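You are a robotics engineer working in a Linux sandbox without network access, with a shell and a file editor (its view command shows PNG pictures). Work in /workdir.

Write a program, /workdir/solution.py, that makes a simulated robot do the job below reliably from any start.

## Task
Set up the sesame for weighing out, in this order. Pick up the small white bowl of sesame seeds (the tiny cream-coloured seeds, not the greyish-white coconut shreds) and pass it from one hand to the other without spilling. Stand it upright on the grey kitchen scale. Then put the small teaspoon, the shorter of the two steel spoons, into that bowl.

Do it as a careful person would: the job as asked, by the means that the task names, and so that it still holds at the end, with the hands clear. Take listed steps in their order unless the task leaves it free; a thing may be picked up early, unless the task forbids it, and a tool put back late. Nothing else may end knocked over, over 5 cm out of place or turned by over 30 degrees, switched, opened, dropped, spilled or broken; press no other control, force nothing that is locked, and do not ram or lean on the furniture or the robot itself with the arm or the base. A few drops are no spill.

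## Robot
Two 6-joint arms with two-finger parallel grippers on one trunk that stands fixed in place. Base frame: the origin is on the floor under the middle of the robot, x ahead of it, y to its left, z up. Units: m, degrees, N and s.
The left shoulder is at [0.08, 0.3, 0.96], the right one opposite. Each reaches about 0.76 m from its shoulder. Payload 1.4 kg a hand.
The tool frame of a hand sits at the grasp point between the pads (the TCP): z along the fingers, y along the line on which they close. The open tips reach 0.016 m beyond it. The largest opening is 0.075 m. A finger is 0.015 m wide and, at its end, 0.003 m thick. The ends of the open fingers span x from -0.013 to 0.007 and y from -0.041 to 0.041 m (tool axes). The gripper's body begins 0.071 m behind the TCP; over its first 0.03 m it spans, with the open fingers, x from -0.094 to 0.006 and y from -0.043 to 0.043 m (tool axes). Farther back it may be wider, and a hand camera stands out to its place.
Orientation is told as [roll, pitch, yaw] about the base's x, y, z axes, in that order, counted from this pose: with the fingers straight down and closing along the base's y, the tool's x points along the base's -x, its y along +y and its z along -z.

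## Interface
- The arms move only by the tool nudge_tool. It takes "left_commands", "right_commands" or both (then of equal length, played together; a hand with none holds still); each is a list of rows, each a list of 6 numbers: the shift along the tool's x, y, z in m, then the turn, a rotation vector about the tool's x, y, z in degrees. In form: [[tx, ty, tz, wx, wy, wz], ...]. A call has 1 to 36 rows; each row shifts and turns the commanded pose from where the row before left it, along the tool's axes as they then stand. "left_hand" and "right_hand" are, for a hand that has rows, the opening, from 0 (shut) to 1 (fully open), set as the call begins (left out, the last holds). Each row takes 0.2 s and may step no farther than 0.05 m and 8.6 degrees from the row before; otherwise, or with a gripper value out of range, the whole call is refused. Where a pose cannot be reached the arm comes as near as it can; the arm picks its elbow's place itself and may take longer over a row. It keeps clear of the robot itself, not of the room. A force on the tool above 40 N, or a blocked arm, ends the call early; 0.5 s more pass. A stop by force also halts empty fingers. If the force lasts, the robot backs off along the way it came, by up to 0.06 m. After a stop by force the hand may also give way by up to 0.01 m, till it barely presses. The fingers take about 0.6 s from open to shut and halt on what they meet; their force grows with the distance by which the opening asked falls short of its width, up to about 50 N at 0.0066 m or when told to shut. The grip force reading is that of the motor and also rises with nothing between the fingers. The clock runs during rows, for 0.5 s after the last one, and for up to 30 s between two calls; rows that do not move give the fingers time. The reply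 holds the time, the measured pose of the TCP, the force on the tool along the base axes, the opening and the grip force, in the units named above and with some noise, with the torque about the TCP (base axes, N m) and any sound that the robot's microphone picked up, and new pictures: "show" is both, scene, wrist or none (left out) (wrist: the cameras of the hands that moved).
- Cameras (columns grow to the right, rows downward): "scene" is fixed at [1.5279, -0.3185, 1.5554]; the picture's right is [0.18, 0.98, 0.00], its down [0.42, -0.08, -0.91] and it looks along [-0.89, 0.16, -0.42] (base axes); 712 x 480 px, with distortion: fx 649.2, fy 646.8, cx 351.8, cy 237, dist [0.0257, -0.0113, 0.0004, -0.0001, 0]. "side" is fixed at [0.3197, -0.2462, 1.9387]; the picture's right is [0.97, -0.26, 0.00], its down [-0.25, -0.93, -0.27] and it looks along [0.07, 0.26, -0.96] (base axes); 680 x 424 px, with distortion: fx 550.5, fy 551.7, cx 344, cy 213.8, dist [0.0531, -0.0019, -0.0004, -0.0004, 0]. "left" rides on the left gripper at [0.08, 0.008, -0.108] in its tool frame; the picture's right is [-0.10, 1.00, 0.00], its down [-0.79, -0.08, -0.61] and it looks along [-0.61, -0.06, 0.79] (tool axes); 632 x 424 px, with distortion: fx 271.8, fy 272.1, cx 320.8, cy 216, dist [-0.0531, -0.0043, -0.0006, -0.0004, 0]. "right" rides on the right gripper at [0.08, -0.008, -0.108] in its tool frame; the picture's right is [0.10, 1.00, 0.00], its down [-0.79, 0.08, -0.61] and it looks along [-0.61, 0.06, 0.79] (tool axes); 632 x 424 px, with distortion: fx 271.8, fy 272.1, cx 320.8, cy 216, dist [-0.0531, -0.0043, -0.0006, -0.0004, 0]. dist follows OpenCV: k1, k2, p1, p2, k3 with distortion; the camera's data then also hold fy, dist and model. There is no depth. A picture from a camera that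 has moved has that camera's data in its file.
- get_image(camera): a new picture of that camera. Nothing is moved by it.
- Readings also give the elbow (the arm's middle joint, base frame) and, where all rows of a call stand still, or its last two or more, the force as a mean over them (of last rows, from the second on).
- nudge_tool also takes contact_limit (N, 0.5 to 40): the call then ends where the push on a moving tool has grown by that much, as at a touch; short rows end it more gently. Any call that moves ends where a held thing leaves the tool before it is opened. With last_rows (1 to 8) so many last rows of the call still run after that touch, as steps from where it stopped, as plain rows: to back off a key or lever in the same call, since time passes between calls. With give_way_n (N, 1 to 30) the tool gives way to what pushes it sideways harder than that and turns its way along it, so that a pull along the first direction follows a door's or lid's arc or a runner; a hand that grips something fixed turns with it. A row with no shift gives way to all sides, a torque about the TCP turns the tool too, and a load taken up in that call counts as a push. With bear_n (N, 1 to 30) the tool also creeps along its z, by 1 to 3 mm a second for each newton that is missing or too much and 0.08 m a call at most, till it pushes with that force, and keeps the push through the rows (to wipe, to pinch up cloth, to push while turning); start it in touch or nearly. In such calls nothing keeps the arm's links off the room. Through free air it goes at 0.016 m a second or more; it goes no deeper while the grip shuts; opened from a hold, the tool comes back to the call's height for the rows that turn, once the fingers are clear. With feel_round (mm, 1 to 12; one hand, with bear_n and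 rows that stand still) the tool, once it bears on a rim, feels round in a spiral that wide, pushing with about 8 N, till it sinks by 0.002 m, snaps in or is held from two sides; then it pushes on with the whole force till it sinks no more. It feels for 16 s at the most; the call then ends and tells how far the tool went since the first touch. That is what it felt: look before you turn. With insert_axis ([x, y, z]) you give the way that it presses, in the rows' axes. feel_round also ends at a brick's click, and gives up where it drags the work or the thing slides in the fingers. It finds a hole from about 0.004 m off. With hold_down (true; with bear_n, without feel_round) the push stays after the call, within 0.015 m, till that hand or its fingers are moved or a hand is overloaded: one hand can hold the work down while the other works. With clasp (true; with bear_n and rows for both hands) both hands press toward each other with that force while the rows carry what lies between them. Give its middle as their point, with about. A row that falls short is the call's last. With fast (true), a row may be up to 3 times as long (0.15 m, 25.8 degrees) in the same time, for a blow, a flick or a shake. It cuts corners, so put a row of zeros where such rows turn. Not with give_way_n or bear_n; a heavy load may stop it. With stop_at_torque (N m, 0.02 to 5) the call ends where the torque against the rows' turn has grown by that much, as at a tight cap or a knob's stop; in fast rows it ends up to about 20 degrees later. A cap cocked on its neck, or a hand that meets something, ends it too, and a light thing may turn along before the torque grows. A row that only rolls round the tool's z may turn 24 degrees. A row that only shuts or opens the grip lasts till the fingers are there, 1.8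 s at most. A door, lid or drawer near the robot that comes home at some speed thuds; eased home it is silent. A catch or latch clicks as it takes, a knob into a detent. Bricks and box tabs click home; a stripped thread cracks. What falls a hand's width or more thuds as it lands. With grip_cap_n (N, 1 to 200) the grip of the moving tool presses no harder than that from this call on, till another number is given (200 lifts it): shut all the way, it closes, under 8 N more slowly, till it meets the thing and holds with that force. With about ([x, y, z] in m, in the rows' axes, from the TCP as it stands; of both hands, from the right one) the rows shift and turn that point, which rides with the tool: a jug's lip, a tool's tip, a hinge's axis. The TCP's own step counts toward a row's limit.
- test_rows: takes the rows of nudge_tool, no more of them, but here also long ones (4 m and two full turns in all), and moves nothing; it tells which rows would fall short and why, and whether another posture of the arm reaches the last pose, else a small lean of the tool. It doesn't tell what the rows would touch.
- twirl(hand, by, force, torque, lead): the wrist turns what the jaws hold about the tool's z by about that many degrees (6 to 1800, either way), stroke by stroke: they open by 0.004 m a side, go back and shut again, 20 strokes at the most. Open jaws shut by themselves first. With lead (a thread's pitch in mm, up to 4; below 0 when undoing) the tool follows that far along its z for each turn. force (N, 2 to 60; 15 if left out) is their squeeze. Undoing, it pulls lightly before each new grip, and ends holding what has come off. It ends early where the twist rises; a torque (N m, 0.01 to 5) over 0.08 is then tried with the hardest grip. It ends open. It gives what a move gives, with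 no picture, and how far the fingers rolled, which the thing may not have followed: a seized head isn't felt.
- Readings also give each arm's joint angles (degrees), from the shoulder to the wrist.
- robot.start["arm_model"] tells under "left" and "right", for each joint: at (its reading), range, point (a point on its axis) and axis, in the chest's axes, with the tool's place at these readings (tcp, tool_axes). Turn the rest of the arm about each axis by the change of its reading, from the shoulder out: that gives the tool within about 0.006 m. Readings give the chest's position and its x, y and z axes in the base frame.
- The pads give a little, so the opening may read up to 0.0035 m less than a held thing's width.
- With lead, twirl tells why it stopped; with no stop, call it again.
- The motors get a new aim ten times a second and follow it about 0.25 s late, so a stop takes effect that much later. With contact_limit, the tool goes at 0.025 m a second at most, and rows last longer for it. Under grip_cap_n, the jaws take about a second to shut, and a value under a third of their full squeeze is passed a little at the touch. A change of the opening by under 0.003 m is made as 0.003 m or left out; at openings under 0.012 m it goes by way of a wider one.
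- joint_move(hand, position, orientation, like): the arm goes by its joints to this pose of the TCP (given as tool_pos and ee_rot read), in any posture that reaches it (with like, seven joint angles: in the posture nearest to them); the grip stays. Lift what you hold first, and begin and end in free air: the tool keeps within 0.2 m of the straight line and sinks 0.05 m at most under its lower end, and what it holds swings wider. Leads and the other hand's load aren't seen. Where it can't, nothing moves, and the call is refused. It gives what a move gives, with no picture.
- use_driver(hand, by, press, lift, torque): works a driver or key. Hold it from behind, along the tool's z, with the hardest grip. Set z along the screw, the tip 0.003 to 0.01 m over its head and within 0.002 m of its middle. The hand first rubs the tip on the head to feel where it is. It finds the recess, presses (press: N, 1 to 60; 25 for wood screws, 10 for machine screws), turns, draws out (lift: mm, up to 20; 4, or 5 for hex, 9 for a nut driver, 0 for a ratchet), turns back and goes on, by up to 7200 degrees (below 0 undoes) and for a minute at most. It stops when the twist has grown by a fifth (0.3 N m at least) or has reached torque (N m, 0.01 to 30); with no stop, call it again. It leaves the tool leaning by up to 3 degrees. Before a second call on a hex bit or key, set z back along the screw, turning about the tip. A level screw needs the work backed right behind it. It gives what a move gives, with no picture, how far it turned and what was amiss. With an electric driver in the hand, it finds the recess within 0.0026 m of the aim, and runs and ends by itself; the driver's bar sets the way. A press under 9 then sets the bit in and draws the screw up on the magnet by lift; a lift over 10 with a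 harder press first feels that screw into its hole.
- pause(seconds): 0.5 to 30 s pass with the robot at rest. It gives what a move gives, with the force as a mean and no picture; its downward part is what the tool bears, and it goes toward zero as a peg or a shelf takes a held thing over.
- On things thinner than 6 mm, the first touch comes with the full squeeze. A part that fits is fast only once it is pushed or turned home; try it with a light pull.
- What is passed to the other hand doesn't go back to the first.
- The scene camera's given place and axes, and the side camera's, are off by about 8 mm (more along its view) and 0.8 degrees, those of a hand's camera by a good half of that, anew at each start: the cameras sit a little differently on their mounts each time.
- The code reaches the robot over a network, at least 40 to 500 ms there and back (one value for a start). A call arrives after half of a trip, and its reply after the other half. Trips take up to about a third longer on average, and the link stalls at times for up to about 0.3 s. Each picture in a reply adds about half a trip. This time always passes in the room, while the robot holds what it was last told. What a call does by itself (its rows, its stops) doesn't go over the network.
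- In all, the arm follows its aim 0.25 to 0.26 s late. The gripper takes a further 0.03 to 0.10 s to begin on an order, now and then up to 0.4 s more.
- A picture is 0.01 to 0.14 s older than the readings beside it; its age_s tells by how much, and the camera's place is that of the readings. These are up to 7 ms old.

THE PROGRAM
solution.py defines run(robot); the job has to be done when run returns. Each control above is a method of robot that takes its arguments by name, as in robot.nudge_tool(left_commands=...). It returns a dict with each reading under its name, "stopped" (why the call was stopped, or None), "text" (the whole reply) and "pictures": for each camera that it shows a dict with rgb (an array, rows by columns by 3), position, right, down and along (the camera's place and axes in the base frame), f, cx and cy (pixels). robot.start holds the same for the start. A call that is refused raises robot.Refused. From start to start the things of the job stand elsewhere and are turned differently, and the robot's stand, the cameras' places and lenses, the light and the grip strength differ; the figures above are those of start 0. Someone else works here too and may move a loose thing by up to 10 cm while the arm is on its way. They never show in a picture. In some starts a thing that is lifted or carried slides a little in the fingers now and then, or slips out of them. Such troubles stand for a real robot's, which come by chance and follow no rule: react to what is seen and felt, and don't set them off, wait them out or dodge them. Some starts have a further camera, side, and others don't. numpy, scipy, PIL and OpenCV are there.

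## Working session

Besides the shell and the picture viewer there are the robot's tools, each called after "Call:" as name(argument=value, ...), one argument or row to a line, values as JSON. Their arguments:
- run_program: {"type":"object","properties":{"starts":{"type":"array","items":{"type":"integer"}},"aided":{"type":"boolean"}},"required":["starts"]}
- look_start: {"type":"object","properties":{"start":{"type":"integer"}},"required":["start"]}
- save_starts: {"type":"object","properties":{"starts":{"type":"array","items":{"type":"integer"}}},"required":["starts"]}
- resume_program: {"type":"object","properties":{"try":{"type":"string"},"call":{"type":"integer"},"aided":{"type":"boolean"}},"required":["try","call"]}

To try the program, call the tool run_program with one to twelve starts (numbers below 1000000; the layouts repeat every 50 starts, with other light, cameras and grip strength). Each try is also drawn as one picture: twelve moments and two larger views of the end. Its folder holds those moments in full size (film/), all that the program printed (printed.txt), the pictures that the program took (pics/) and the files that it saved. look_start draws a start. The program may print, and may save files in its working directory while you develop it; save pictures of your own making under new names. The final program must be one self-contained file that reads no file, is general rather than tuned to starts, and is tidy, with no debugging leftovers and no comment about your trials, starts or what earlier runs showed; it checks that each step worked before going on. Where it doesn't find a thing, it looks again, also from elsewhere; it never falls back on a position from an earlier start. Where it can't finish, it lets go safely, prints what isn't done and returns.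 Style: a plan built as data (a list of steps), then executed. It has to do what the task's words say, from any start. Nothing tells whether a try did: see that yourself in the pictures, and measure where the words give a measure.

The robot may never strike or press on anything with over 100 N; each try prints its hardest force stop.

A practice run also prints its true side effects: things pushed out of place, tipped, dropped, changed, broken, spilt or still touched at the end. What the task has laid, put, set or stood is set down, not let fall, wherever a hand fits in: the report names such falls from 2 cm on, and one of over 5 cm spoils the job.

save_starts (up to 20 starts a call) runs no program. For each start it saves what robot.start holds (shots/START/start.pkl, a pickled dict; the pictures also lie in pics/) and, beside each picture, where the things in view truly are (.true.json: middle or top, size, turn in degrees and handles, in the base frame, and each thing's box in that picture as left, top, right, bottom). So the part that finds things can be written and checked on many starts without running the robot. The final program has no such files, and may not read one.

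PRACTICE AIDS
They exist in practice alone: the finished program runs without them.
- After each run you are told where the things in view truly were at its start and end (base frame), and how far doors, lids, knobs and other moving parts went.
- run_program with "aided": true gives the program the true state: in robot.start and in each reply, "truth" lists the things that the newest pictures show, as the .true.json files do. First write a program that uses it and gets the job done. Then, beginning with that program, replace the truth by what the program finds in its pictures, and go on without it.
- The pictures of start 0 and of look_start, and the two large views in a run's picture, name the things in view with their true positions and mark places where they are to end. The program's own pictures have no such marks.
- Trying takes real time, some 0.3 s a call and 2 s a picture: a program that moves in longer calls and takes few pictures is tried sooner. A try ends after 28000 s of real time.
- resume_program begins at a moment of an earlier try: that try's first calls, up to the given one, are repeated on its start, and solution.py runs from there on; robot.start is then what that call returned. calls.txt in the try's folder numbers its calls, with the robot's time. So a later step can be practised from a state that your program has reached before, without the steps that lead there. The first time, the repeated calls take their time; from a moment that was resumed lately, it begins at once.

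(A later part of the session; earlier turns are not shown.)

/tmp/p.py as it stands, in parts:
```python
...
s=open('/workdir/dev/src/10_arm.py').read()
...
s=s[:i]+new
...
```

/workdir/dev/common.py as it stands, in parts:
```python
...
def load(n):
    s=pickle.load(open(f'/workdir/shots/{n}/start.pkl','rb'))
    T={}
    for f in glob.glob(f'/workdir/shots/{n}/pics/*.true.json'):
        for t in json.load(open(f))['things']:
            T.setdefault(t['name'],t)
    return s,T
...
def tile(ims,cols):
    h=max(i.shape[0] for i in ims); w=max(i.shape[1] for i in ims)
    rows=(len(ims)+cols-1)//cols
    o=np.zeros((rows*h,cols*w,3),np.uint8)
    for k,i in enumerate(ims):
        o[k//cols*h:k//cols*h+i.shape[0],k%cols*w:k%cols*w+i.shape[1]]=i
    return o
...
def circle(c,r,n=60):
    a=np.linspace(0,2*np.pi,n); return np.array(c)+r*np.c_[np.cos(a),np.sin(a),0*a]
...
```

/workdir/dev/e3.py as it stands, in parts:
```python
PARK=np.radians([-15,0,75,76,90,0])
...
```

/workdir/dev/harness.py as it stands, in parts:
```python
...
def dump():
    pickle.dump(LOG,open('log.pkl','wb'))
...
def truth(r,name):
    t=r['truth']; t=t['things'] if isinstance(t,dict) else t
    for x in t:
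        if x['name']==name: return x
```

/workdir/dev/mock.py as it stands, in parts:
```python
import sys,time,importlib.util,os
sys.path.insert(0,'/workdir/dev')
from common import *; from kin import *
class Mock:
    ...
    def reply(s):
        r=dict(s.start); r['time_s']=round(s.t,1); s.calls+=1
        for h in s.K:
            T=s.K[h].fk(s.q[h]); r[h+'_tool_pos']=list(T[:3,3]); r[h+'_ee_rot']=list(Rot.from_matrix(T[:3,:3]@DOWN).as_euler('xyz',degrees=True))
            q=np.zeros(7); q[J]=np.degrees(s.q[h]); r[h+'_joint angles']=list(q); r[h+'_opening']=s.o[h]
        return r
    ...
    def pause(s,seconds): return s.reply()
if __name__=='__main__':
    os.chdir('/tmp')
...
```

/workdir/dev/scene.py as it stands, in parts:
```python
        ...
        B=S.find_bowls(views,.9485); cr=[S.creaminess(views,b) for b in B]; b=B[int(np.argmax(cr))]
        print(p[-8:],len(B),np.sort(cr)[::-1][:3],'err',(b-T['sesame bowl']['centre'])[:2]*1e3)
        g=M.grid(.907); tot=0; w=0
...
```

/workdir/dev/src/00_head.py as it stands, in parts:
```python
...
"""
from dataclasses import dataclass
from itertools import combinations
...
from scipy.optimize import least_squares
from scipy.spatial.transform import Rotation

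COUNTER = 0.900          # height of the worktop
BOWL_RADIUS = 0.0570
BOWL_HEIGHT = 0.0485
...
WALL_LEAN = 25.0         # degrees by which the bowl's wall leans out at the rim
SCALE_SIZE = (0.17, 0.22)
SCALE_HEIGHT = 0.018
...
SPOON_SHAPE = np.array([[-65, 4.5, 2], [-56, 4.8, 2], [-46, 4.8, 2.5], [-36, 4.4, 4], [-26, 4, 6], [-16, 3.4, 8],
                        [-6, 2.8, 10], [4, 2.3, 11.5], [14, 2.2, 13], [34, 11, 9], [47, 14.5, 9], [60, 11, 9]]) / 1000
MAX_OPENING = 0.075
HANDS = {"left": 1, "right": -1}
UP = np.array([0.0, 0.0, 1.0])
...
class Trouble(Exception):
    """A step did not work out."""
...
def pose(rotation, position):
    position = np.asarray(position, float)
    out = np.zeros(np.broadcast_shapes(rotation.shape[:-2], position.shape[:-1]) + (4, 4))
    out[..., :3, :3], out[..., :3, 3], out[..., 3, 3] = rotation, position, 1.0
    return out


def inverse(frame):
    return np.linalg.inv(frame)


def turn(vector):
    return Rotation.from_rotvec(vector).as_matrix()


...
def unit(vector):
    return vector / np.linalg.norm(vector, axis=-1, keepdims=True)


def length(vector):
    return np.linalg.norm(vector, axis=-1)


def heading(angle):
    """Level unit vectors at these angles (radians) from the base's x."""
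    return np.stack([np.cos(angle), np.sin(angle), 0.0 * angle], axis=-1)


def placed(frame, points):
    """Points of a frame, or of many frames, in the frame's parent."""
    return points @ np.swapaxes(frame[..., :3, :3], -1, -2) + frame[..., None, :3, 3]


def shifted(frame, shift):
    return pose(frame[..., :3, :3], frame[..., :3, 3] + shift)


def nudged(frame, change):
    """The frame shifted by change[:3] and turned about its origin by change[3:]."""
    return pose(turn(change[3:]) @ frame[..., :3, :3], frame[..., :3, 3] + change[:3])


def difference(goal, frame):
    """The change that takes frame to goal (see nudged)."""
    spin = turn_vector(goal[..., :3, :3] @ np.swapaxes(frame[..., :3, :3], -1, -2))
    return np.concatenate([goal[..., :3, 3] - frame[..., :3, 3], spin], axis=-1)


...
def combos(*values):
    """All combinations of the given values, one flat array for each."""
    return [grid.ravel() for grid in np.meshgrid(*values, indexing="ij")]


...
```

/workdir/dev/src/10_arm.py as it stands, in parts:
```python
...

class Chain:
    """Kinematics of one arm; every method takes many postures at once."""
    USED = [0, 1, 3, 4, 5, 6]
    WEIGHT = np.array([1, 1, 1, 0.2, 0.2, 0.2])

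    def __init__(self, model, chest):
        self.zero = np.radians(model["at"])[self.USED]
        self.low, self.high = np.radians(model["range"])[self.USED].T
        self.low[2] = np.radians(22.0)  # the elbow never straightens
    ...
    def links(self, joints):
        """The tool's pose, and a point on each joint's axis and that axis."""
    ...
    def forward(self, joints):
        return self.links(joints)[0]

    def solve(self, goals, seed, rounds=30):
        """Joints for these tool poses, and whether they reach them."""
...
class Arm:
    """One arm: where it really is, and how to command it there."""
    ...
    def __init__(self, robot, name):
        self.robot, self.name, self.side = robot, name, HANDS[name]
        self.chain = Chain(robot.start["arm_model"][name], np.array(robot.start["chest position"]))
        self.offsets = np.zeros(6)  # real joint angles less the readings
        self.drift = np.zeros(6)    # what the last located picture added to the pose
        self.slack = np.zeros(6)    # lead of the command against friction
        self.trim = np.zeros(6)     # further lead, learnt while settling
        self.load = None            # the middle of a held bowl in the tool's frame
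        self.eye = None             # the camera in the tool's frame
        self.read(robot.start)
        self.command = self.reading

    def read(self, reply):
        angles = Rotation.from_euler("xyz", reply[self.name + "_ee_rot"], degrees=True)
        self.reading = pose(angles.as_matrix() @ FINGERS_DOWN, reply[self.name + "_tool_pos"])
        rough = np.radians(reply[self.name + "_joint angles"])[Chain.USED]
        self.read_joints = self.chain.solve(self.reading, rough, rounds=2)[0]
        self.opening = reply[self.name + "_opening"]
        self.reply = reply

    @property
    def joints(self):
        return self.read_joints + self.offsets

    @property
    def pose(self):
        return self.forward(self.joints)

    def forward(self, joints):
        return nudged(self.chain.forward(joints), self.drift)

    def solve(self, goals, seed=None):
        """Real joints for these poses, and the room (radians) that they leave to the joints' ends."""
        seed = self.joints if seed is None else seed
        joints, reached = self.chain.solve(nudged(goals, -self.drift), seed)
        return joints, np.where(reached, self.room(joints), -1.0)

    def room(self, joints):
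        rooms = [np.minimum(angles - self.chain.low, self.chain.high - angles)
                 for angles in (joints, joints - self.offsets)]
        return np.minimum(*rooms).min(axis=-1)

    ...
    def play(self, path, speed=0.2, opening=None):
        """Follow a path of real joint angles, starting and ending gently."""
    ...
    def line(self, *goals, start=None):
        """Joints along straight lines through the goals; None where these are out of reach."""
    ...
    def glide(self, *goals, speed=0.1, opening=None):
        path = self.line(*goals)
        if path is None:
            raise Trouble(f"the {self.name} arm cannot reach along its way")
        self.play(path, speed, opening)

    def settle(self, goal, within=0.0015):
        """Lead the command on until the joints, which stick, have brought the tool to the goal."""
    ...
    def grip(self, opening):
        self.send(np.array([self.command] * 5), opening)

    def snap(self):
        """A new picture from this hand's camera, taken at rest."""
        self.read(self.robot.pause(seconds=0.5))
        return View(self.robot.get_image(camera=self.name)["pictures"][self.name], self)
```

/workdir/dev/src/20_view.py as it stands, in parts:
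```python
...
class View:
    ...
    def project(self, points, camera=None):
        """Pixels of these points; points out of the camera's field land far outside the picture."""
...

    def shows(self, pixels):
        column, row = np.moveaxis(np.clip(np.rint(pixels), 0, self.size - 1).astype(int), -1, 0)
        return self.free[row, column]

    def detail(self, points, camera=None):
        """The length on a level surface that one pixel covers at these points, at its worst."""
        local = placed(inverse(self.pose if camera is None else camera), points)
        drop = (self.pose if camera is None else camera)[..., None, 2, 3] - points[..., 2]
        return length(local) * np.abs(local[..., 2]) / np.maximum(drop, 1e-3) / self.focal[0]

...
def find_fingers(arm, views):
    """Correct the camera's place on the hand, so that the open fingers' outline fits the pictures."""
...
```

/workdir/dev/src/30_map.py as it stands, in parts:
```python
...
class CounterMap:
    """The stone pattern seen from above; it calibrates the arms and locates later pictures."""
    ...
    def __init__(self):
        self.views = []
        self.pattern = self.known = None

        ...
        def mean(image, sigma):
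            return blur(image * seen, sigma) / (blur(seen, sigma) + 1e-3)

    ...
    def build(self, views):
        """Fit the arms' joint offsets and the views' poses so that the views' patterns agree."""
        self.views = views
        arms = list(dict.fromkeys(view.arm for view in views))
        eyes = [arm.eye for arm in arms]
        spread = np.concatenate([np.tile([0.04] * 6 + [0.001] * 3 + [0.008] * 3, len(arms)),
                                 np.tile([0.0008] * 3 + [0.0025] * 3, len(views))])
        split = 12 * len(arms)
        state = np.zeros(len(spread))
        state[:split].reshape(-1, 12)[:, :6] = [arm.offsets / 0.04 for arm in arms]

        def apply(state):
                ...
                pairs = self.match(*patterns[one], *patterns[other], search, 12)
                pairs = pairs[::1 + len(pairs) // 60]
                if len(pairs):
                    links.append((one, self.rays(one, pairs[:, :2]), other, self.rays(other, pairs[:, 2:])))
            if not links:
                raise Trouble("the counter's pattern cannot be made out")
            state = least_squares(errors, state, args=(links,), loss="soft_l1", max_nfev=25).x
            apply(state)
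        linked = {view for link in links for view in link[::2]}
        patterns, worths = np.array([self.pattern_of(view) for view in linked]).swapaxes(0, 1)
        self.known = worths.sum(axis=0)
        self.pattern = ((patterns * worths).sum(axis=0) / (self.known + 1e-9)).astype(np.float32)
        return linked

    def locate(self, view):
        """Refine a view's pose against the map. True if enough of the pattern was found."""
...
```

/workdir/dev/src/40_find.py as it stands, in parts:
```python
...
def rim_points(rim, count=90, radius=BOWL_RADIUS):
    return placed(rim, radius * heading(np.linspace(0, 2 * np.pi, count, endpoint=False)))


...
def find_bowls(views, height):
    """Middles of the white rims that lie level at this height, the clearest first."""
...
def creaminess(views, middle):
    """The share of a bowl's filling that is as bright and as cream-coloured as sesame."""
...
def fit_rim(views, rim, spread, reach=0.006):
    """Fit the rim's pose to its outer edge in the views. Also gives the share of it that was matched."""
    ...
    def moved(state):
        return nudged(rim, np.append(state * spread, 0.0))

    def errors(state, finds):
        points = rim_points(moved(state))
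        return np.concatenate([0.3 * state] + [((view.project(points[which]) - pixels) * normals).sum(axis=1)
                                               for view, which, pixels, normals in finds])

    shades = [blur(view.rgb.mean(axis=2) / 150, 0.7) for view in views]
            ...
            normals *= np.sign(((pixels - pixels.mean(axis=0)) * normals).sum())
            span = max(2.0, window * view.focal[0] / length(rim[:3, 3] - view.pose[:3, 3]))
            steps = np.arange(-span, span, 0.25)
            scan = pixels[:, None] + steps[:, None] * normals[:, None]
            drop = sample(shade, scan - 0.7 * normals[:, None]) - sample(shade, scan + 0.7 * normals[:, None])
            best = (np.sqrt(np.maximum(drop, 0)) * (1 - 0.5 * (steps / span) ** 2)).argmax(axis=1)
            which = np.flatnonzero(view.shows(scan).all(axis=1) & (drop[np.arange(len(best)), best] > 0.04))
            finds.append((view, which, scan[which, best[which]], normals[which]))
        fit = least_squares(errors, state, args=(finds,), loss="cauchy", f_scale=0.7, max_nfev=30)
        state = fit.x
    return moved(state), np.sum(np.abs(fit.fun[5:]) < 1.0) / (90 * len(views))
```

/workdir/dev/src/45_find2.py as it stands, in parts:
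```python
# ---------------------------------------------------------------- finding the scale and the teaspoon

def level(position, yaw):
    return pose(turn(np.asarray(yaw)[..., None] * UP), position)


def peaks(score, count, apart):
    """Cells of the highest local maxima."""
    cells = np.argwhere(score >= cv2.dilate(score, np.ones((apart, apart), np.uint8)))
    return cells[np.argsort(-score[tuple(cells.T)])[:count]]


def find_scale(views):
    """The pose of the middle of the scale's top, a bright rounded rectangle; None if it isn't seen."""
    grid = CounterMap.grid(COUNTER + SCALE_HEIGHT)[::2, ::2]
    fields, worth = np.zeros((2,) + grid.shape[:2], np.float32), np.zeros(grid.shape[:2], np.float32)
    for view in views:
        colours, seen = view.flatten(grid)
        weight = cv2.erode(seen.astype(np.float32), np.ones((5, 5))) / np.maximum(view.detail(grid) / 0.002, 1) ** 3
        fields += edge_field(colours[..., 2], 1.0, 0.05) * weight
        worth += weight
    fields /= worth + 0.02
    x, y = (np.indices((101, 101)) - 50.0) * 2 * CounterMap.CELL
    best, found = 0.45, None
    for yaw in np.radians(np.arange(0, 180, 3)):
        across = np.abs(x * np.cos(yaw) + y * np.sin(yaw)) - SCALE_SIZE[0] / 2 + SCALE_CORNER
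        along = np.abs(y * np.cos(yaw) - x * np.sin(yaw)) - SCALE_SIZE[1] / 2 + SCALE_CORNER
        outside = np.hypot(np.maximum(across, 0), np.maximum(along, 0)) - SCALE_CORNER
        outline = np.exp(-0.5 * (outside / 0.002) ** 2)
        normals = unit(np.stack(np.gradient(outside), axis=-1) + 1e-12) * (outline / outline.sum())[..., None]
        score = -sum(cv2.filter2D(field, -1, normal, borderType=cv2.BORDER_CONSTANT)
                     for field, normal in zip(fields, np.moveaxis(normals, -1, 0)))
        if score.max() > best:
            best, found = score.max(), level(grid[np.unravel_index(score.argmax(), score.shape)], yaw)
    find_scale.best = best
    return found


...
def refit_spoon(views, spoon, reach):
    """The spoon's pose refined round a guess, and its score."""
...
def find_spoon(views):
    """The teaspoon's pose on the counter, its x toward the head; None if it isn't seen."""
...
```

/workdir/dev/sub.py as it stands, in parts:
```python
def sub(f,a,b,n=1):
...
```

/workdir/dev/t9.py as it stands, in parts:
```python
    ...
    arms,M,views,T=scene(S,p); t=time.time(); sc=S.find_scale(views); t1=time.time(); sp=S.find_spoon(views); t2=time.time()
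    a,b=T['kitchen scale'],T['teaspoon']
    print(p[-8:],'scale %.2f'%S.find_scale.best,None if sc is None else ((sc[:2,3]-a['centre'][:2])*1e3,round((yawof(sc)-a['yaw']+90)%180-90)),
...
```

```bash
cd /workdir/dev && python3 - <<'E'
from sub import sub
# rim fit with priors outside the robust loss
sub('src/40_find.py','''        return np.concatenate([0.3 * state] + [((view.project(points[which]) - pixels) * normals).sum(axis=1)
                                               for view, which, pixels, normals in finds])
''','''        return np.concatenate([((view.project(points[which]) - pixels) * normals).sum(axis=1)
                               for view, which, pixels, normals in finds])

    def costs(state, finds, width):
        misses = errors(state, finds)
        return np.concatenate([state, np.sign(misses) * np.sqrt(np.log1p((misses / width) ** 2))])
''')
sub('src/40_find.py','''        fit = least_squares(errors, state, args=(finds,), loss="cauchy", f_scale=0.7, max_nfev=30)
        state = fit.x
    return moved(state), np.sum(np.abs(fit.fun[5:]) < 1.0) / (90 * len(views))
''','''        state = least_squares(costs, state, args=(finds, max(0.8, span / 4)), max_nfev=30).x
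    shown = sum(view.shows(view.project(rim_points(moved(state)))).sum() for view in views)
    return moved(state), np.sum(np.abs(errors(state, finds)) < 1.2) / max(shown, 40)
''')
sub('src/20_view.py','''    def shows(self, pixels):''','''    def hide(self, middles, radii):
        """Leave out the pixels that these balls cover."""
        free = self.free.astype(np.uint8)
        depths = placed(inverse(self.pose), middles)[:, 2]
        for pixel, radius, depth in zip(self.project(middles).astype(int).tolist(), radii, depths):
            if depth > radius:
                cv2.circle(free, pixel, int(self.focal[0] * radius / depth), 0, -1)
        self.free = free > 0

    def shows(self, pixels):''')
sub('src/10_arm.py','''        self.load = None            # the middle of a held bowl in the tool's frame
''','''        self.load = None            # where in the tool's frame a bowl's weight acts
        self.held = None            # the pose of a held thing in the tool's frame
        self.cargo = NO_BALLS       # balls that cover that thing, in its own frame
''')
sub('src/10_arm.py','''    def room(self, joints):''','''    def reach(self, goals):
        """Like solve, for poses anywhere over the counter."""
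        return self.solve(goals, POSTURES[self.lookup.query(pose_key(goals))[1]])

    def room(self, joints):''')
sub('src/10_arm.py','''        self.offsets = np.zeros(6)  #''','''        self.lookup = cKDTree(pose_key(self.chain.forward(POSTURES)))
        self.offsets = np.zeros(6)  #''')
sub('src/10_arm.py','''class Chain:''','''PARK = np.radians([-15, 0, 75, 76, 90, 0])
SURVEY = np.radians([[0, 5, 68, 76, 88, 0], [25, 5, 72, 74, 100, 45], [42, 15, 62, 72, 95, 20],
                     [30, 32, 50, 72, 85, -75], [18, 30, 55, 72, 80, 75]])
POSTURES = np.random.default_rng(0).uniform(np.radians([-25, -10, 35, 0, 45, -105]),
                                            np.radians([70, 70, 125, 81, 135, 105]), (30000, 6))
NO_BALLS = np.zeros((0, 4))


def pose_key(frames):
    return np.concatenate([frames[..., :3, 3], 0.15 * frames[..., :3, 1], 0.15 * frames[..., :3, 2]], axis=-1)


class Chain:''')
sub('src/10_arm.py','''    def snap(self):''','''    @property
    def gripping(self):
        return 0.0015 < self.opening < 0.012

    def forget_thing(self):
        self.load, self.held, self.cargo = None, None, NO_BALLS

    def snap(self):''')
sub('src/00_head.py','from scipy.spatial.transform','from scipy.spatial import cKDTree\nfrom scipy.spatial.transform')
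sub('src/00_head.py','def inverse(frame):','''def level(position, yaw):
    return pose(turn(np.asarray(yaw)[..., None] * UP), position)


def yaw_of(frame):
    return np.arctan2(frame[1, 0], frame[0, 0])


def tilt_of(frame):
    return np.degrees(np.arccos(min(frame[2, 2], 1.0)))


def inverse(frame):''')
sub('src/45_find2.py','''def level(position, yaw):
    return pose(turn(np.asarray(yaw)[..., None] * UP), position)


''','')
sub('src/45_find2.py','''    fields /= worth + 0.02
''','''    fields /= worth + 0.02
    seen = worth / (worth + 0.02)
''')
sub('src/45_find2.py','''        normals = unit(np.stack(np.gradient(outside), axis=-1) + 1e-12) * (outline / outline.sum())[..., None]
''','''        outline /= outline.sum()
        normals = unit(np.stack(np.gradient(outside), axis=-1) + 1e-12) * outline[..., None]
''')
sub('src/45_find2.py','''        if score.max() > best:''','''        score /= 0.4 + 0.6 * cv2.filter2D(seen, -1, outline, borderType=cv2.BORDER_CONSTANT)
        if score.max() > best:''')
E
cat > src/50_plan.py <<'E'
# ---------------------------------------------------------------- shapes and grasps

RIM_ON_COUNTER = COUNTER + BOWL_HEIGHT
RIM_ON_SCALE = RIM_ON_COUNTER + SCALE_HEIGHT
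RIM_CARRIED = RIM_ON_SCALE + 0.022
PINCH_OPENING = 0.028
HOVER = 0.05
BOWL_BALLS = np.array([(0.041 * np.cos(a), 0.041 * np.sin(a), -0.012, 0.017) for a in np.arange(12) * np.pi / 6]
                      + [(0, 0, -0.02, 0.029)])
SPOON_BALLS = np.array([(along, 0, height / 2, half + 0.002) for along, half, height in SPOON_SHAPE[::2]])
FINGER_END = np.array([[8, 0, 11], [6, 0, 15.7], [-8.6, 0, 11], [-12, 0, 7]]) / 1000


@dataclass
class Block:
    """Something on the counter: a rectangle with rounded corners, up to a height."""
    frame: np.ndarray
    half: tuple
    corner: float
    top: float

    def outside(self, points):
        local = np.abs((points - self.frame[:3, 3]) @ self.frame[:3, :2]) - self.half
        return length(np.maximum(local, 0)) + np.minimum(local.max(axis=-1), 0) - self.corner

    def distance(self, points):
        outside, over = self.outside(points), points[..., 2] - self.top
        return np.hypot(np.maximum(outside, 0), np.maximum(over, 0)) + np.minimum(np.maximum(outside, over), 0)


def bowl_block(rim):
    return Block(rim, (0, 0), BOWL_RADIUS + 0.001, rim[2, 3] + 0.002)


def scale_block(top):
    return Block(top, tuple(np.array(SCALE_SIZE) / 2), 0.0, top[2, 3] + 0.004)


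def spoon_block(spoon):
    return Block(spoon, (0.058, 0), 0.013, spoon[2, 3] + 0.014)


BACK_OF_COUNTER = Block(level([1.25, 0, 0], 0.0), (0.5, 1.5), 0.0, COUNTER + 0.09)


def hand_balls(opening):
    """Balls (x, y, z, radius) in the tool's frame that cover the hand; the first four are the fingers' ends."""
    half = opening / 2
    fingers = [(-0.002, half + 0.001, 0.007, 0.009), (-0.008, half + 0.004, -0.020, 0.016),
               (-0.012, half + 0.008, -0.053, 0.022), (-0.045, half + 0.008, -0.060, 0.020),
               (-0.080, half + 0.008, -0.063, 0.015), (-0.014, 0.026, -0.086, 0.022), (-0.070, 0.026, -0.086, 0.025)]
    body = [(-0.044, 0, -0.11, 0.04), (-0.044, 0, -0.16, 0.042), (-0.044, 0, -0.21, 0.045),
            (0.04, 0, -0.113, 0.014), (0.085, 0, -0.113, 0.022)]
    return np.array([(x, sign * y, z, radius) for x, y, z, radius in fingers for sign in (-1, 1)] + body)


def arm_balls(arm, joints, opening, cargo=True):
    """Middles and radii of balls that cover the hand, the forearm and what the hand holds."""
    tool, points, _ = arm.chain.links(joints)
    tool, hand = nudged(tool, arm.drift), hand_balls(opening)
    elbow, wrist = points[..., 2:3, :], points[..., 3:4, :]
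    forearm = elbow + (wrist - elbow) * np.linspace(0, 1, 5)[:, None]
    middles, radii = [placed(tool, hand[:, :3]), forearm, points[..., 4:5, :]], [hand[:, 3], [0.05] * 6]
    if cargo and arm.held is not None:
        middles.append(placed(tool @ arm.held, arm.cargo[:, :3]))
        radii.append(arm.cargo[:, 3])
    return np.concatenate(middles, axis=-2), np.concatenate(radii)


def ball_gaps(middles, radii, others, other_radii):
    """The gap from each ball to the nearest of the others."""
    return (length(middles[..., :, None, :] - others[..., None, :, :]) - other_radii).min(axis=-1) - radii


def rim_grasps(azimuth, lean, flip, depth=0.006):
    """Tool poses, in the frame of the rim, that pinch the wall, the fingers leaning along the rim."""
    out, slope = heading(azimuth), np.radians(WALL_LEAN)
    down = -np.sin(slope) * out - np.cos(slope) * UP
    y = flip[..., None] * (np.cos(slope) * out - np.sin(slope) * UP)
    z = np.cos(lean)[..., None] * down - np.sin(lean)[..., None] * np.cross(y, down)
    return pose(np.stack([np.cross(y, z), y, z], axis=-1), (BOWL_RADIUS - 0.002) * out + depth * down)


def off_rim(grasp, distance=HOVER):
    """A rim grasp drawn back along the bowl's wall."""
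    slope = np.radians(WALL_LEAN)
    return shifted(grasp, distance * (np.sin(slope) * unit(grasp[..., :3, 3] * [1, 1, 0]) + np.cos(slope) * UP))


def spoon_grasps(pitch, flip, along=-0.027):
    """Tool poses, in the spoon's frame, that pinch its handle with the fingertips just off the counter."""
    z = np.column_stack([np.sin(pitch), 0 * pitch, -np.cos(pitch)])
    y = flip[:, None] * np.array([0.0, 1.0, 0.0])
    rotations = np.stack([np.cross(y, z), y, z], axis=-1)
    ends = FINGER_END @ np.swapaxes(rotations, -1, -2)
    lowest = ends[..., 2].min(axis=1)
    bearing = np.maximum(lowest[:, None] + 0.006 - ends[..., 2], 0)
    middle = (ends[..., 0] * bearing).sum(axis=1) / bearing.sum(axis=1)
    return pose(rotations, np.column_stack([along - middle, 0 * pitch, 0.0005 - lowest]))


def spoon_rests(yaw):
    """Poses of the spoon, in the frame of the rim, with its head down in the bowl and its handle over the rim."""
    return level(np.zeros(3), yaw) @ pose(turn([0, np.radians(32), 0]), [-0.046, 0, -0.001])


def comfort(room, gap):
    """How good a pose is, by the room of the joints and the gap to things; minus infinity if it won't do."""
    return np.where((room > 0.03) & (gap > 0.003), np.minimum(room, 0.3) + 10 * np.minimum(gap, 0.025), -np.inf)


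def best_of(scores, count):
    order = np.argsort(-scores)[:count]
    return order[np.isfinite(scores[order])]


E
cat > src/60_job.py <<'E'
# ---------------------------------------------------------------- the job

STANDING = (0.01, 0.01, 0, 0, 0)          # how far a standing bowl may be from where it was seen
IN_HAND = (0.008, 0.008, 0.006, 0.08, 0.08)


class Job:
    """What is known of the scene, and the steps of the job."""

    def __init__(self, robot):
        self.arms = [Arm(robot, name) for name in HANDS]
        self.map = CounterMap()
        self.lenses = {}
        self.other_bowls = []
        self.places = {"bowl": None, "scale": None, "spoon": None}   # where each was last seen
        self.known = set()                                          # those that are believed to be there
        self.giver = self.taker = self.bowl_hand = self.spoon_hand = None
        self.mapped = self.passed = self.standing = self.spoon_in = self.checked = False

    def other(self, arm):
        return self.arms[arm is self.arms[0]]

    def note(self, thing, frame):
        if frame is not None:
            self.places[thing] = frame
            self.known.add(thing)

    def miss(self, thing):
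        self.known.discard(thing)
        raise Trouble(f"the {thing} is not where it was")

    # ------------------------------------------------------------ keeping clear

    def blocks(self, ignore):
        shapes = {"bowl": bowl_block, "scale": scale_block, "spoon": spoon_block}
        ignore = {ignore, self.bowl_hand and "bowl", self.spoon_hand and "spoon"}
        blocks = [shapes[name](frame) for name, frame in self.places.items() if frame is not None and name not in ignore]
        if self.spoon_in:
            blocks.append(Block(self.places["bowl"], (0, 0), 0.125, RIM_ON_SCALE + 0.04))
        return blocks + [bowl_block(rim) for rim in self.other_bowls] + [BACK_OF_COUNTER]

    def gap(self, arm, joints, opening, ignore=None, other=True):
        """The least gap between the arm and anything else. The fingers may touch the thing to ignore."""
        middles, radii = arm_balls(arm, joints, opening)
        gaps = np.min([block.distance(middles) for block in self.blocks(ignore)], axis=0) - radii
        first = 4 if ignore == "spoon" else 0
        gaps[..., first:] = np.minimum(gaps, middles[..., 2] - COUNTER - radii)[..., first:]
        if other:
            mate = self.other(arm)
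            gaps = np.minimum(gaps, ball_gaps(middles, radii, *arm_balls(mate, mate.joints, mate.opening, ignore != "bowl")))
        return gaps.min(axis=-1)

    def travel(self, arm, joints, opening=None):
        """Go to a posture by a way that keeps clear of everything."""
        width = max(arm.opening, opening or 0)
        ends = np.array([arm.joints, joints])
        raised, room = arm.solve(shifted(arm.forward(ends), 0.05 * UP), ends)
        raised = np.where(room[:, None] > 0, raised, ends)
        detours = sorted([PARK, *SURVEY], key=lambda via: length(via - ends).sum())
        ways = [[], [raised[0]], [raised[1]], list(raised)] + [[raised[0], via, raised[1]] for via in detours]
        paths = [np.vstack([np.linspace(a, b, 25) for a, b in zip([ends[0], *way], [*way, joints])]) for way in ways]
        gaps = np.array([self.gap(arm, path, width).min() for path in paths])
        wanted = min(0.025, self.gap(arm, ends, width).min() - 0.003)
        if gaps.max() < min(wanted, 0.005):
            raise Trouble(f"the {arm.name} arm finds no free way")
        if np.abs(ends[1] - ends[0]).max() > 0.3:
            arm.drift = np.zeros(6)
        arm.play(paths[np.argmax(gaps >= min(wanted, gaps.max()))], 0.2 if arm.held is None else 0.12, opening)

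    def park(self, arm):
        if np.abs(arm.joints - PARK).max() > 0.1:
            self.travel(arm, PARK, MAX_OPENING)

    def rise(self, arm, height, opening=None):
        """Straight up, as far as the arm can within that height."""
        for part in (1.0, 0.7, 0.4):
            path = arm.line(shifted(arm.pose, part * height * UP))
            if path is not None:
                arm.play(path, 0.08, opening)
                return

    # ------------------------------------------------------------ looking

    def look(self, arm):
        """A picture located on the map; it also tells where the hand really is."""
        view, mate = arm.snap(), self.other(arm)
        view.hide(*arm_balls(mate, mate.joints, mate.opening, cargo=False))
        if self.map.locate(view):
            arm.drift = difference(view.pose @ inverse(arm.eye), arm.chain.forward(arm.joints))
        return view

    def watch(self, arms, middle, radius, used=()):
        """Take a free hand to a good view of a disc, away from the views used before, and look."""
        x, y = combos(*[np.linspace(-radius, radius, 7)] * 2)
        points = middle + np.column_stack([x, y, 0 * x])[np.hypot(x, y) < 1.1 * radius]
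        options = []
        for arm in arms:
            lens, mate = self.lenses[arm], self.other(arm)
            cameras = arm.chain.forward(POSTURES) @ arm.eye
            seen = lens.shows(lens.project(points, cameras))
            scores = seen.mean(axis=1) - 150 * lens.detail(points, cameras).mean(axis=1)
            scores -= 0.03 * np.abs(POSTURES - arm.joints).max(axis=1) + (cameras[:, 2, 3] < COUNTER + 0.2)
            for view in used:
                scores -= 0.5 * (length(cameras[:, :3, 3] - view.pose[:3, 3]) < 0.1)
            top = best_of(scores, 1500)
            top = top[self.gap(arm, POSTURES[top], MAX_OPENING) > 0.035][:200]
            sights = points[:, None] + (cameras[top, None, None, :3, 3] - points[:, None]) * np.linspace(0, 1, 8)[:, None]
            hidden = (ball_gaps(sights, 0, *arm_balls(mate, mate.joints, mate.opening, cargo=False)) < 0).any(axis=-1)
            options += [(score, arm, POSTURES[index])
                        for index, score in zip(top, scores[top] - (hidden & seen[top]).mean(axis=1))]
        if not options:
            raise Trouble("there is no free place to look from")
        _, arm, joints = max(options, key=lambda option: option[0])
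        self.travel(arm, joints, MAX_OPENING)
        return self.look(arm)

    def search(self, thing, finder):
        """Look for a thing from more and more places, first round where it was last seen."""
        free = [arm for arm in self.arms if arm.held is None]
        middles = [np.array([0.52, y, COUNTER]) for y in (0.0, 0.25, -0.25)]
        if self.places[thing] is not None:
            middles = [self.places[thing][:3, 3]] * 3 + middles
        views = []
        for middle in middles:
            for arm in free:
                self.park(arm)
            views.append(self.watch(free, middle, 0.16, views))
            self.note(thing, finder(views))
            if thing in self.known:
                return
        raise Trouble(f"the {thing} is not to be seen")

    def sesame_in(self, views):
        """The rim of the sesame bowl, on the counter or on the scale; None if it isn't seen."""
        middles = find_bowls(views, RIM_ON_COUNTER)
        if self.places["scale"] is not None:
            top = scale_block(self.places["scale"])
            middles = [middle for middle in middles if top.outside(middle) > 0]
            middles += [middle for middle in find_bowls(views, RIM_ON_SCALE) if top.outside(middle) < 0]
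        shares = [creaminess(views, middle) for middle in middles]
        if max(shares, default=0) < 0.55:
            return None
        sesame = middles.pop(int(np.argmax(shares)))
        if not self.mapped:
            self.other_bowls = [level(middle, 0.0) for middle in middles]
        return level(sesame, 0.0)

    def see_bowl(self, view):
        """Refine the bowl's pose, standing or held, from a view."""
        holder = self.bowl_hand
        if holder is None:
            rim, share = fit_rim([view], self.places["bowl"], STANDING, 0.008)
        else:
            self.check_hold(holder)
            rim, share = fit_rim([view], holder.pose @ holder.held, IN_HAND, 0.012)
        self.last_share = share
        if share > 0.4:
            self.places["bowl"] = rim
            if holder is not None:
                holder.held = inverse(holder.pose) @ rim
        return share > 0.4

    def check_hold(self, arm):
        arm.read(arm.robot.pause(seconds=0.5))
        if not arm.gripping:
            raise Trouble(f"the {arm.name} hand holds nothing")

    # ------------------------------------------------------------ steps: the scene

    def survey(self):
        views = []
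        for arm in self.arms:
            self.rise(arm, max(0.0, COUNTER + 0.115 - arm.pose[2, 3]), MAX_OPENING)
            arm.play(PARK)
        for arm in self.arms:
            own = []
            for joints in SURVEY:
                arm.play(joints)
                own.append(arm.snap())
            arm.play(PARK)
            find_fingers(arm, own)
            self.lenses[arm] = own[0]
            views += own
        views = self.map.build(views)
        self.note("scale", find_scale(views))
        self.note("bowl", self.sesame_in(views))
        self.note("spoon", find_spoon(views))
        self.mapped = True

    def seek_bowl(self):
        self.search("bowl", self.sesame_in)
        self.standing = self.passed and self.bowl_on_scale()

    def seek_scale(self):
        self.search("scale", find_scale)

    def seek_spoon(self):
        self.search("spoon", find_spoon)

    def bowl_on_scale(self):
        return scale_block(self.places["scale"]).outside(self.places["bowl"][:3, 3]) < -0.05

    # ------------------------------------------------------------ steps: the bowl

    def rate_pinches(self, arm, rim, azimuths, leans):
        """Rim grasps, how good each is, and the joints at them and above them."""
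        azimuth, lean, flip = combos(np.radians(azimuths), np.radians(leans), [-1, 1])
        grasps = rim_grasps(azimuth, lean, flip)
        joints, room = arm.reach(rim @ grasps)
        above, room_above = arm.solve(rim @ off_rim(grasps), joints)
        scores = comfort(np.minimum(room, room_above), self.gap(arm, joints, PINCH_OPENING, "bowl", other=False))
        return grasps, scores - 0.2 * np.abs(lean - 0.2), joints, above

    def pinch_bowl(self, arm, grasp):
        """From above the grasp, go down astride the wall and shut the fingers."""
        rim = self.places["bowl"]
        arm.glide(rim @ off_rim(grasp, 0.03), rim @ grasp, speed=0.05)
        arm.settle(rim @ grasp, 0.002)
        arm.grip(0.0)
        if not arm.gripping:
            self.leave_bowl(arm, grasp)
            return False
        arm.held, arm.cargo = inverse(grasp), BOWL_BALLS
        arm.load = placed(arm.held, -0.025 * UP[None])[0]
        return True

    def leave_bowl(self, arm, grasp):
        arm.forget_thing()
        arm.play(arm.joints, opening=0.022)
        arm.grip(0.022)
        arm.glide(arm.pose @ inverse(grasp) @ off_rim(grasp), speed=0.06)

    def pick_bowl(self):
        rim = self.places["bowl"]
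        target = level(self.places["scale"][:3, 3] + BOWL_HEIGHT * UP, 0.0)
        options = []
        for arm in [self.taker] if self.passed else self.arms:
            grasps, scores, _, above = self.rate_pinches(arm, rim, np.arange(0, 360, 5), np.arange(0, 66, 5))
            placer = arm if self.passed else self.other(arm)
            placing = self.rate_pinches(placer, target, np.arange(0, 360, 20), [10, 30, 45])[1].max()
            options += [(scores[index] + placing, arm, grasps[index], above[index]) for index in best_of(scores, 1)]
        score, arm, grasp, above = max(options, key=lambda option: option[0], default=(-np.inf, None, None, None))
        if not np.isfinite(score):
            raise Trouble("the bowl is out of reach")
        if not self.passed:
            self.giver, self.taker = arm, self.other(arm)
        self.park(self.other(arm))
        self.travel(arm, above, PINCH_OPENING)
        for _ in range(2):
            if not self.see_bowl(self.look(arm)):
                self.miss("bowl")
            hover = self.places["bowl"] @ off_rim(grasp)
            if length(hover[:3, 3] - arm.pose[:3, 3]) < 0.008:
                break
            arm.glide(hover)
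        if not self.pinch_bowl(arm, grasp):
            self.miss("bowl")
        self.bowl_hand = arm
        self.carry(arm, self.places["bowl"][:2, 3], yaw_of(self.places["bowl"]), speed=0.05)
        self.check_hold(arm)

    def carry(self, arm, spot, yaw, speed=0.08, height=RIM_CARRIED):
        goal = level([*spot, height], yaw) @ inverse(arm.held)
        arm.glide(goal, speed=speed)
        arm.settle(goal, 0.003)

    def rate_carries(self, arm, spot):
        """Turns of the held bowl over a spot, how good each is, and the joints."""
        now = yaw_of(arm.pose @ arm.held)
        turns = np.radians(np.arange(-150, 151, 10))
        joints, room = arm.reach(level([*spot, RIM_CARRIED], now + turns) @ inverse(arm.held))
        scores = comfort(room - 0.04, self.gap(arm, joints, 0.004, other=False))
        return now + turns, scores - 0.03 * np.abs(turns), joints

    def can_carry(self, arm, spot, yaw):
        path = arm.line(level([*spot, RIM_CARRIED], yaw) @ inverse(arm.held))
        if path is None:
            return False
        gaps = self.gap(arm, path, 0.004)
        return gaps.min() > min(0.005, gaps[0] - 0.004)

    def plan_passing(self):
        """A spot and turn for the bowl, and the taker's grasp in its frame, with the hands well apart."""
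        giver, taker = self.giver, self.taker
        azimuths, leans = np.arange(0, 360, 15), [0, 15, 30, 45]
        target = level(self.places["scale"][:3, 3] + BOWL_HEIGHT * UP, 0.0)
        placing = self.rate_pinches(taker, target, azimuths, leans)[1].reshape(len(azimuths), -1).max(axis=0)
        options = []
        for spot in np.column_stack(combos([0.48, 0.53], [-0.12, -0.06, 0.0, 0.06, 0.12])):
            rim = level([*spot, RIM_CARRIED], 0.0)
            yaws, give_scores, give_joints = self.rate_carries(giver, spot)
            grasps, take_scores, take_joints, above = self.rate_pinches(taker, rim, azimuths, leans)
            take_scores += 0.5 * np.tile(placing, len(azimuths))
            gives, takes = best_of(give_scores, 16), best_of(take_scores, 60)
            middles, radii = arm_balls(giver, give_joints[gives, None], PINCH_OPENING, cargo=False)
            apart = np.minimum(*(ball_gaps(middles, radii, *arm_balls(taker, joints[takes], PINCH_OPENING)).min(axis=-1)
                                 for joints in (take_joints, above)))
            flat = min(abs(block.outside(rim[:3, 3])) for block in self.blocks("bowl"))
            scores = give_scores[gives, None] + take_scores[takes] + 2 * min(flat, 0.05)
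            scores += np.where(apart > 0.012, 8 * np.minimum(apart, 0.05), -np.inf)
            for index in best_of(scores.ravel(), 4):
                give, take = gives[index // len(takes)], takes[index % len(takes)]
                grasp = level(np.zeros(3), -yaws[give]) @ grasps[take]
                options.append((scores.flat[index], spot, yaws[give], grasp, above[take]))
        for _, spot, yaw, grasp, above in sorted(options, key=lambda option: -option[0]):
            if self.can_carry(giver, spot, yaw):
                return spot, yaw, grasp, above
        raise Trouble("there is no place to pass the bowl")

    def pass_bowl(self):
        giver, taker = self.giver, self.taker
        self.park(taker)
        spot, yaw, grasp, above = self.plan_passing()
        self.carry(giver, spot, yaw)
        self.travel(taker, above, PINCH_OPENING)
        for _ in range(4):
            if not self.see_bowl(self.look(taker)):
                self.see_bowl(self.watch([taker], (giver.pose @ giver.held)[:3, 3], 0.07))
                raise Trouble("the held bowl cannot be made out")
            rim = self.places["bowl"]
            if tilt_of(rim) > 4 or abs(rim[2, 3] - RIM_CARRIED) > 0.008:
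                self.carry(giver, spot, yaw)
            elif length((rim @ off_rim(grasp))[:3, 3] - taker.pose[:3, 3]) > 0.008:
                taker.glide(rim @ off_rim(grasp))
            else:
                break
        else:
            raise Trouble("the bowl does not keep still")
        if not self.pinch_bowl(taker, grasp):
            raise Trouble("the second hand missed the bowl")
        taker.play(taker.joints)
        self.bowl_hand = taker
        self.leave_bowl(giver, inverse(giver.held))
        self.check_hold(taker)
        self.passed = True

    def stand_bowl(self):
        arm, watcher = self.taker, self.giver
        for _ in range(4):
            spot = self.places["scale"][:2, 3]
            self.park(watcher)
            yaws, scores, _ = self.rate_carries(arm, spot)
            yaw = next((yaws[index] for index in best_of(scores, 12) if self.can_carry(arm, spot, yaws[index])), None)
            if yaw is None:
                raise Trouble("the scale is out of reach")
            self.carry(arm, spot, yaw)
            view = self.watch([watcher], self.places["scale"][:3, 3] + 0.02 * UP, 0.13)
            self.see_bowl(view)
            scale = find_scale([view])
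            if scale is None:
                self.miss("scale")
            self.note("scale", scale)
            if length(scale[:2, 3] - spot) < 0.02:
                break
        else:
            raise Trouble("the scale does not stay put")
        self.carry(arm, spot, yaw, height=RIM_ON_SCALE + 0.008)
        goal = level([*spot, RIM_ON_SCALE - 0.001], yaw) @ inverse(arm.held)
        arm.glide(goal, speed=0.03)
        self.put_bowl_down(arm, goal)
        self.note("bowl", level([*spot, RIM_ON_SCALE], yaw))
        if not self.see_bowl(self.look(watcher)) or not self.bowl_on_scale():
            self.miss("bowl")
        self.standing = True

    def put_bowl_down(self, arm, goal):
        """Let what is under the bowl take its weight, then let go."""
        arm.load = None
        arm.glide(goal, speed=0.02)
        self.bowl_hand = None
        self.leave_bowl(arm, inverse(arm.held))

    # ------------------------------------------------------------ steps: the teaspoon

    def rate_rests(self, arm, grasps):
        """For each grasp on the spoon and each way to lay it in the bowl: how good, and the joints above."""
        rests = spoon_rests(np.radians(np.arange(0, 360, 15)))
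        goals = (self.places["bowl"] @ rests @ grasps[:, None]).reshape(-1, 4, 4)
        joints, room = arm.reach(goals)
        above, room_above = arm.solve(shifted(goals, HOVER * UP), joints)
        scores = comfort(np.minimum(room, room_above), self.gap(arm, joints, PINCH_OPENING, "bowl", other=False))
        return rests, scores.reshape(len(grasps), -1), above.reshape(len(grasps), -1, 6)

    def pick_spoon(self):
        spoon = self.places["spoon"]
        pitch, flip = combos(np.radians(np.arange(-40, 41, 10)), [-1, 1])
        grasps = spoon_grasps(pitch, flip)
        hovers = shifted(grasps, HOVER * UP + np.outer(0.04 * (flip < 0), [1, 0, 0]))
        options = []
        for arm in self.arms:
            joints, room = arm.reach(spoon @ grasps)
            above, room_above = arm.solve(spoon @ hovers, joints)
            scores = comfort(np.minimum(room, room_above), self.gap(arm, joints, PINCH_OPENING, "spoon", other=False))
            scores += self.rate_rests(arm, grasps)[1].max(axis=1) - 0.15 * np.abs(pitch - 0.2 * flip)
            options += [(scores[index], arm, grasps[index], above[index]) for index in best_of(scores, 1)]
        if not options:
            raise Trouble("the teaspoon is out of reach")
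        _, arm, grasp, above = max(options, key=lambda option: option[0])
        self.park(self.other(arm))
        self.travel(arm, above, MAX_OPENING)
        spoon, score = refit_spoon([self.look(arm)], spoon, 0.01)
        self.last_share = score
        if score < 0.5:
            self.miss("spoon")
        self.note("spoon", spoon)
        arm.glide(shifted(spoon @ grasp, 0.02 * UP), opening=PINCH_OPENING)
        self.look(arm)
        arm.glide(shifted(spoon @ grasp, 0.012 * UP), spoon @ grasp, speed=0.04)
        arm.settle(spoon @ grasp)
        arm.grip(0.0)
        if not arm.gripping:
            self.miss("spoon")
        arm.held, arm.cargo, self.spoon_hand = inverse(grasp), SPOON_BALLS, arm
        self.rise(arm, HOVER)
        self.check_hold(arm)

    def lay_spoon(self):
        arm = self.spoon_hand
        watcher, grasp = self.other(arm), inverse(arm.held)
        self.park(watcher)
        rests, scores, above = self.rate_rests(arm, grasp[None])
        choice = best_of(scores[0] - 0.03 * np.abs(above[0] - arm.joints).max(axis=1), 1)
        if not len(choice):
            raise Trouble("the bowl is out of reach")
        self.travel(arm, above[0, choice[0]])
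        self.look(arm)
        if not self.see_bowl(self.watch([watcher], self.places["bowl"][:3, 3], 0.08)):
            self.miss("bowl")
        goal = self.places["bowl"] @ rests[choice[0]] @ grasp
        arm.glide(shifted(goal, 0.04 * UP), shifted(goal, 0.008 * UP), speed=0.05)
        arm.settle(shifted(goal, 0.006 * UP), 0.002)
        arm.glide(goal, speed=0.02)
        self.check_hold(arm)
        arm.grip(0.022)
        arm.forget_thing()
        self.spoon_hand, self.spoon_in = None, True
        self.places["spoon"] = None
        self.rise(arm, 0.07)

    def finish(self):
        for arm in self.arms:
            self.park(arm)
        view = self.watch(self.arms, self.places["bowl"][:3, 3], 0.12)
        self.see_bowl(view)
        self.park(view.arm)
        self.checked = True

    # ------------------------------------------------------------ when something goes wrong

    def recover(self):
        """Take note of what has slipped away, and bring the empty hands up into free air."""
        for arm in self.arms:
            arm.read(arm.robot.pause(seconds=0.5))
            if arm.held is not None and not arm.gripping:
                self.lose_thing(arm)
        for arm in self.arms:
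            if arm.held is None and self.mapped and self.gap(arm, arm.joints, arm.opening) < 0.02:
                arm.grip(max(arm.opening, 0.022))
                self.rise(arm, HOVER)

    def lose_thing(self, arm):
        last = arm.pose @ arm.held
        if arm is self.bowl_hand:
            self.places["bowl"], self.bowl_hand = level([*last[:2, 3], RIM_ON_COUNTER], 0.0), None
            self.known.discard("bowl")
        if arm is self.spoon_hand:
            self.places["spoon"], self.spoon_hand = level([*last[:2, 3], COUNTER], yaw_of(last)), None
            self.known.discard("spoon")
        arm.forget_thing()

    def let_go(self):
        for arm in self.arms:
            self.park(arm)


@dataclass
class Step:
    words: str
    act: callable
    done: callable


PLAN = [
    Step("map the counter", Job.survey, lambda job: job.mapped),
    Step("find the scale", Job.seek_scale, lambda job: "scale" in job.known),
    Step("find the sesame bowl", Job.seek_bowl, lambda job: "bowl" in job.known),
    Step("pick up the bowl", Job.pick_bowl, lambda job: job.bowl_hand is not None or job.standing),
    Step("pass the bowl to the other hand", Job.pass_bowl, lambda job: job.passed),
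    Step("stand the bowl on the scale", Job.stand_bowl, lambda job: job.standing),
    Step("find the teaspoon", Job.seek_spoon, lambda job: "spoon" in job.known),
    Step("pick up the teaspoon", Job.pick_spoon, lambda job: job.spoon_hand is not None or job.spoon_in),
    Step("put the teaspoon into the bowl", Job.lay_spoon, lambda job: job.spoon_in),
    Step("check the result and clear the hands", Job.finish, lambda job: job.checked),
]
MOST_TROUBLES = 8


def run(robot):
    job, troubles = Job(robot), 0
    for _ in range(len(PLAN) * (MOST_TROUBLES + 1)):
        step = next((step for step in PLAN if not step.done(job)), None)
        if step is None:
            print("Done: the sesame bowl stands on the scale with the teaspoon in it.")
            return
        try:
            step.act(job)
        except (Trouble, robot.Refused) as trouble:
            print(f"Could not {step.words}: {trouble}.")
            troubles += 1
            with suppress(Trouble, robot.Refused):
                job.recover()
            if troubles > MOST_TROUBLES:
                break
    with suppress(Trouble, robot.Refused):
        job.let_go()
    print("Not done: " + "; ".join(step.words for step in PLAN if not step.done(job)) + ".")
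E
python3 - <<'E'
from sub import sub
sub('src/00_head.py','from dataclasses','from contextlib import suppress\nfrom dataclasses')
sub('src/30_map.py','''        linked = {view for link in links for view in link[::2]}
''','''        linked = [view for view in views if any(view is end for link in links for end in link[::2])]
''')
sub('src/30_map.py','''        self.views = views
''','')
sub('src/30_map.py','''        self.views = []
''','')
E
cat > dbg.py <<'E'


import faulthandler,sys,pickle,time
faulthandler.dump_traceback_later(1200,exit=True,file=sys.__stderr__)
np.set_printoptions(precision=4,suppress=True,linewidth=200)
LOG=[]; NOTES=[]; CALLS=[0]
def say(*a): NOTES.append(f'[{CALLS[0]}] '+' '.join(str(x) for x in a))
class Spy:
    def __init__(s,robot): s.robot=robot; s.start=robot.start; s.Refused=robot.Refused; s.truth={}; s.t=0; s.note(s.start,'start',{})
    def note(s,r,name,a):
        LOG.append(dict(tag=name,r=r,args=a)); CALLS[0]=len(LOG)-1; s.t=r.get('time_s',s.t)
        s.fresh={t['name']:t for t in r.get('truth',[]) or []} if r.get('pictures') else {}
        s.truth.update(s.fresh)
        if r.get('stopped'): print('STOPPED',CALLS[0],r['stopped']); say('STOPPED',r['stopped'])
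        if 'sound' in r.get('text','') or 'heard' in r.get('text',''): say('TEXT',[l for l in r['text'].splitlines() if 'sound' in l or 'heard' in l])
        return r
    def nudge_tool(s,**a): return s.note(s.robot.nudge_tool(**a),'nudge',a)
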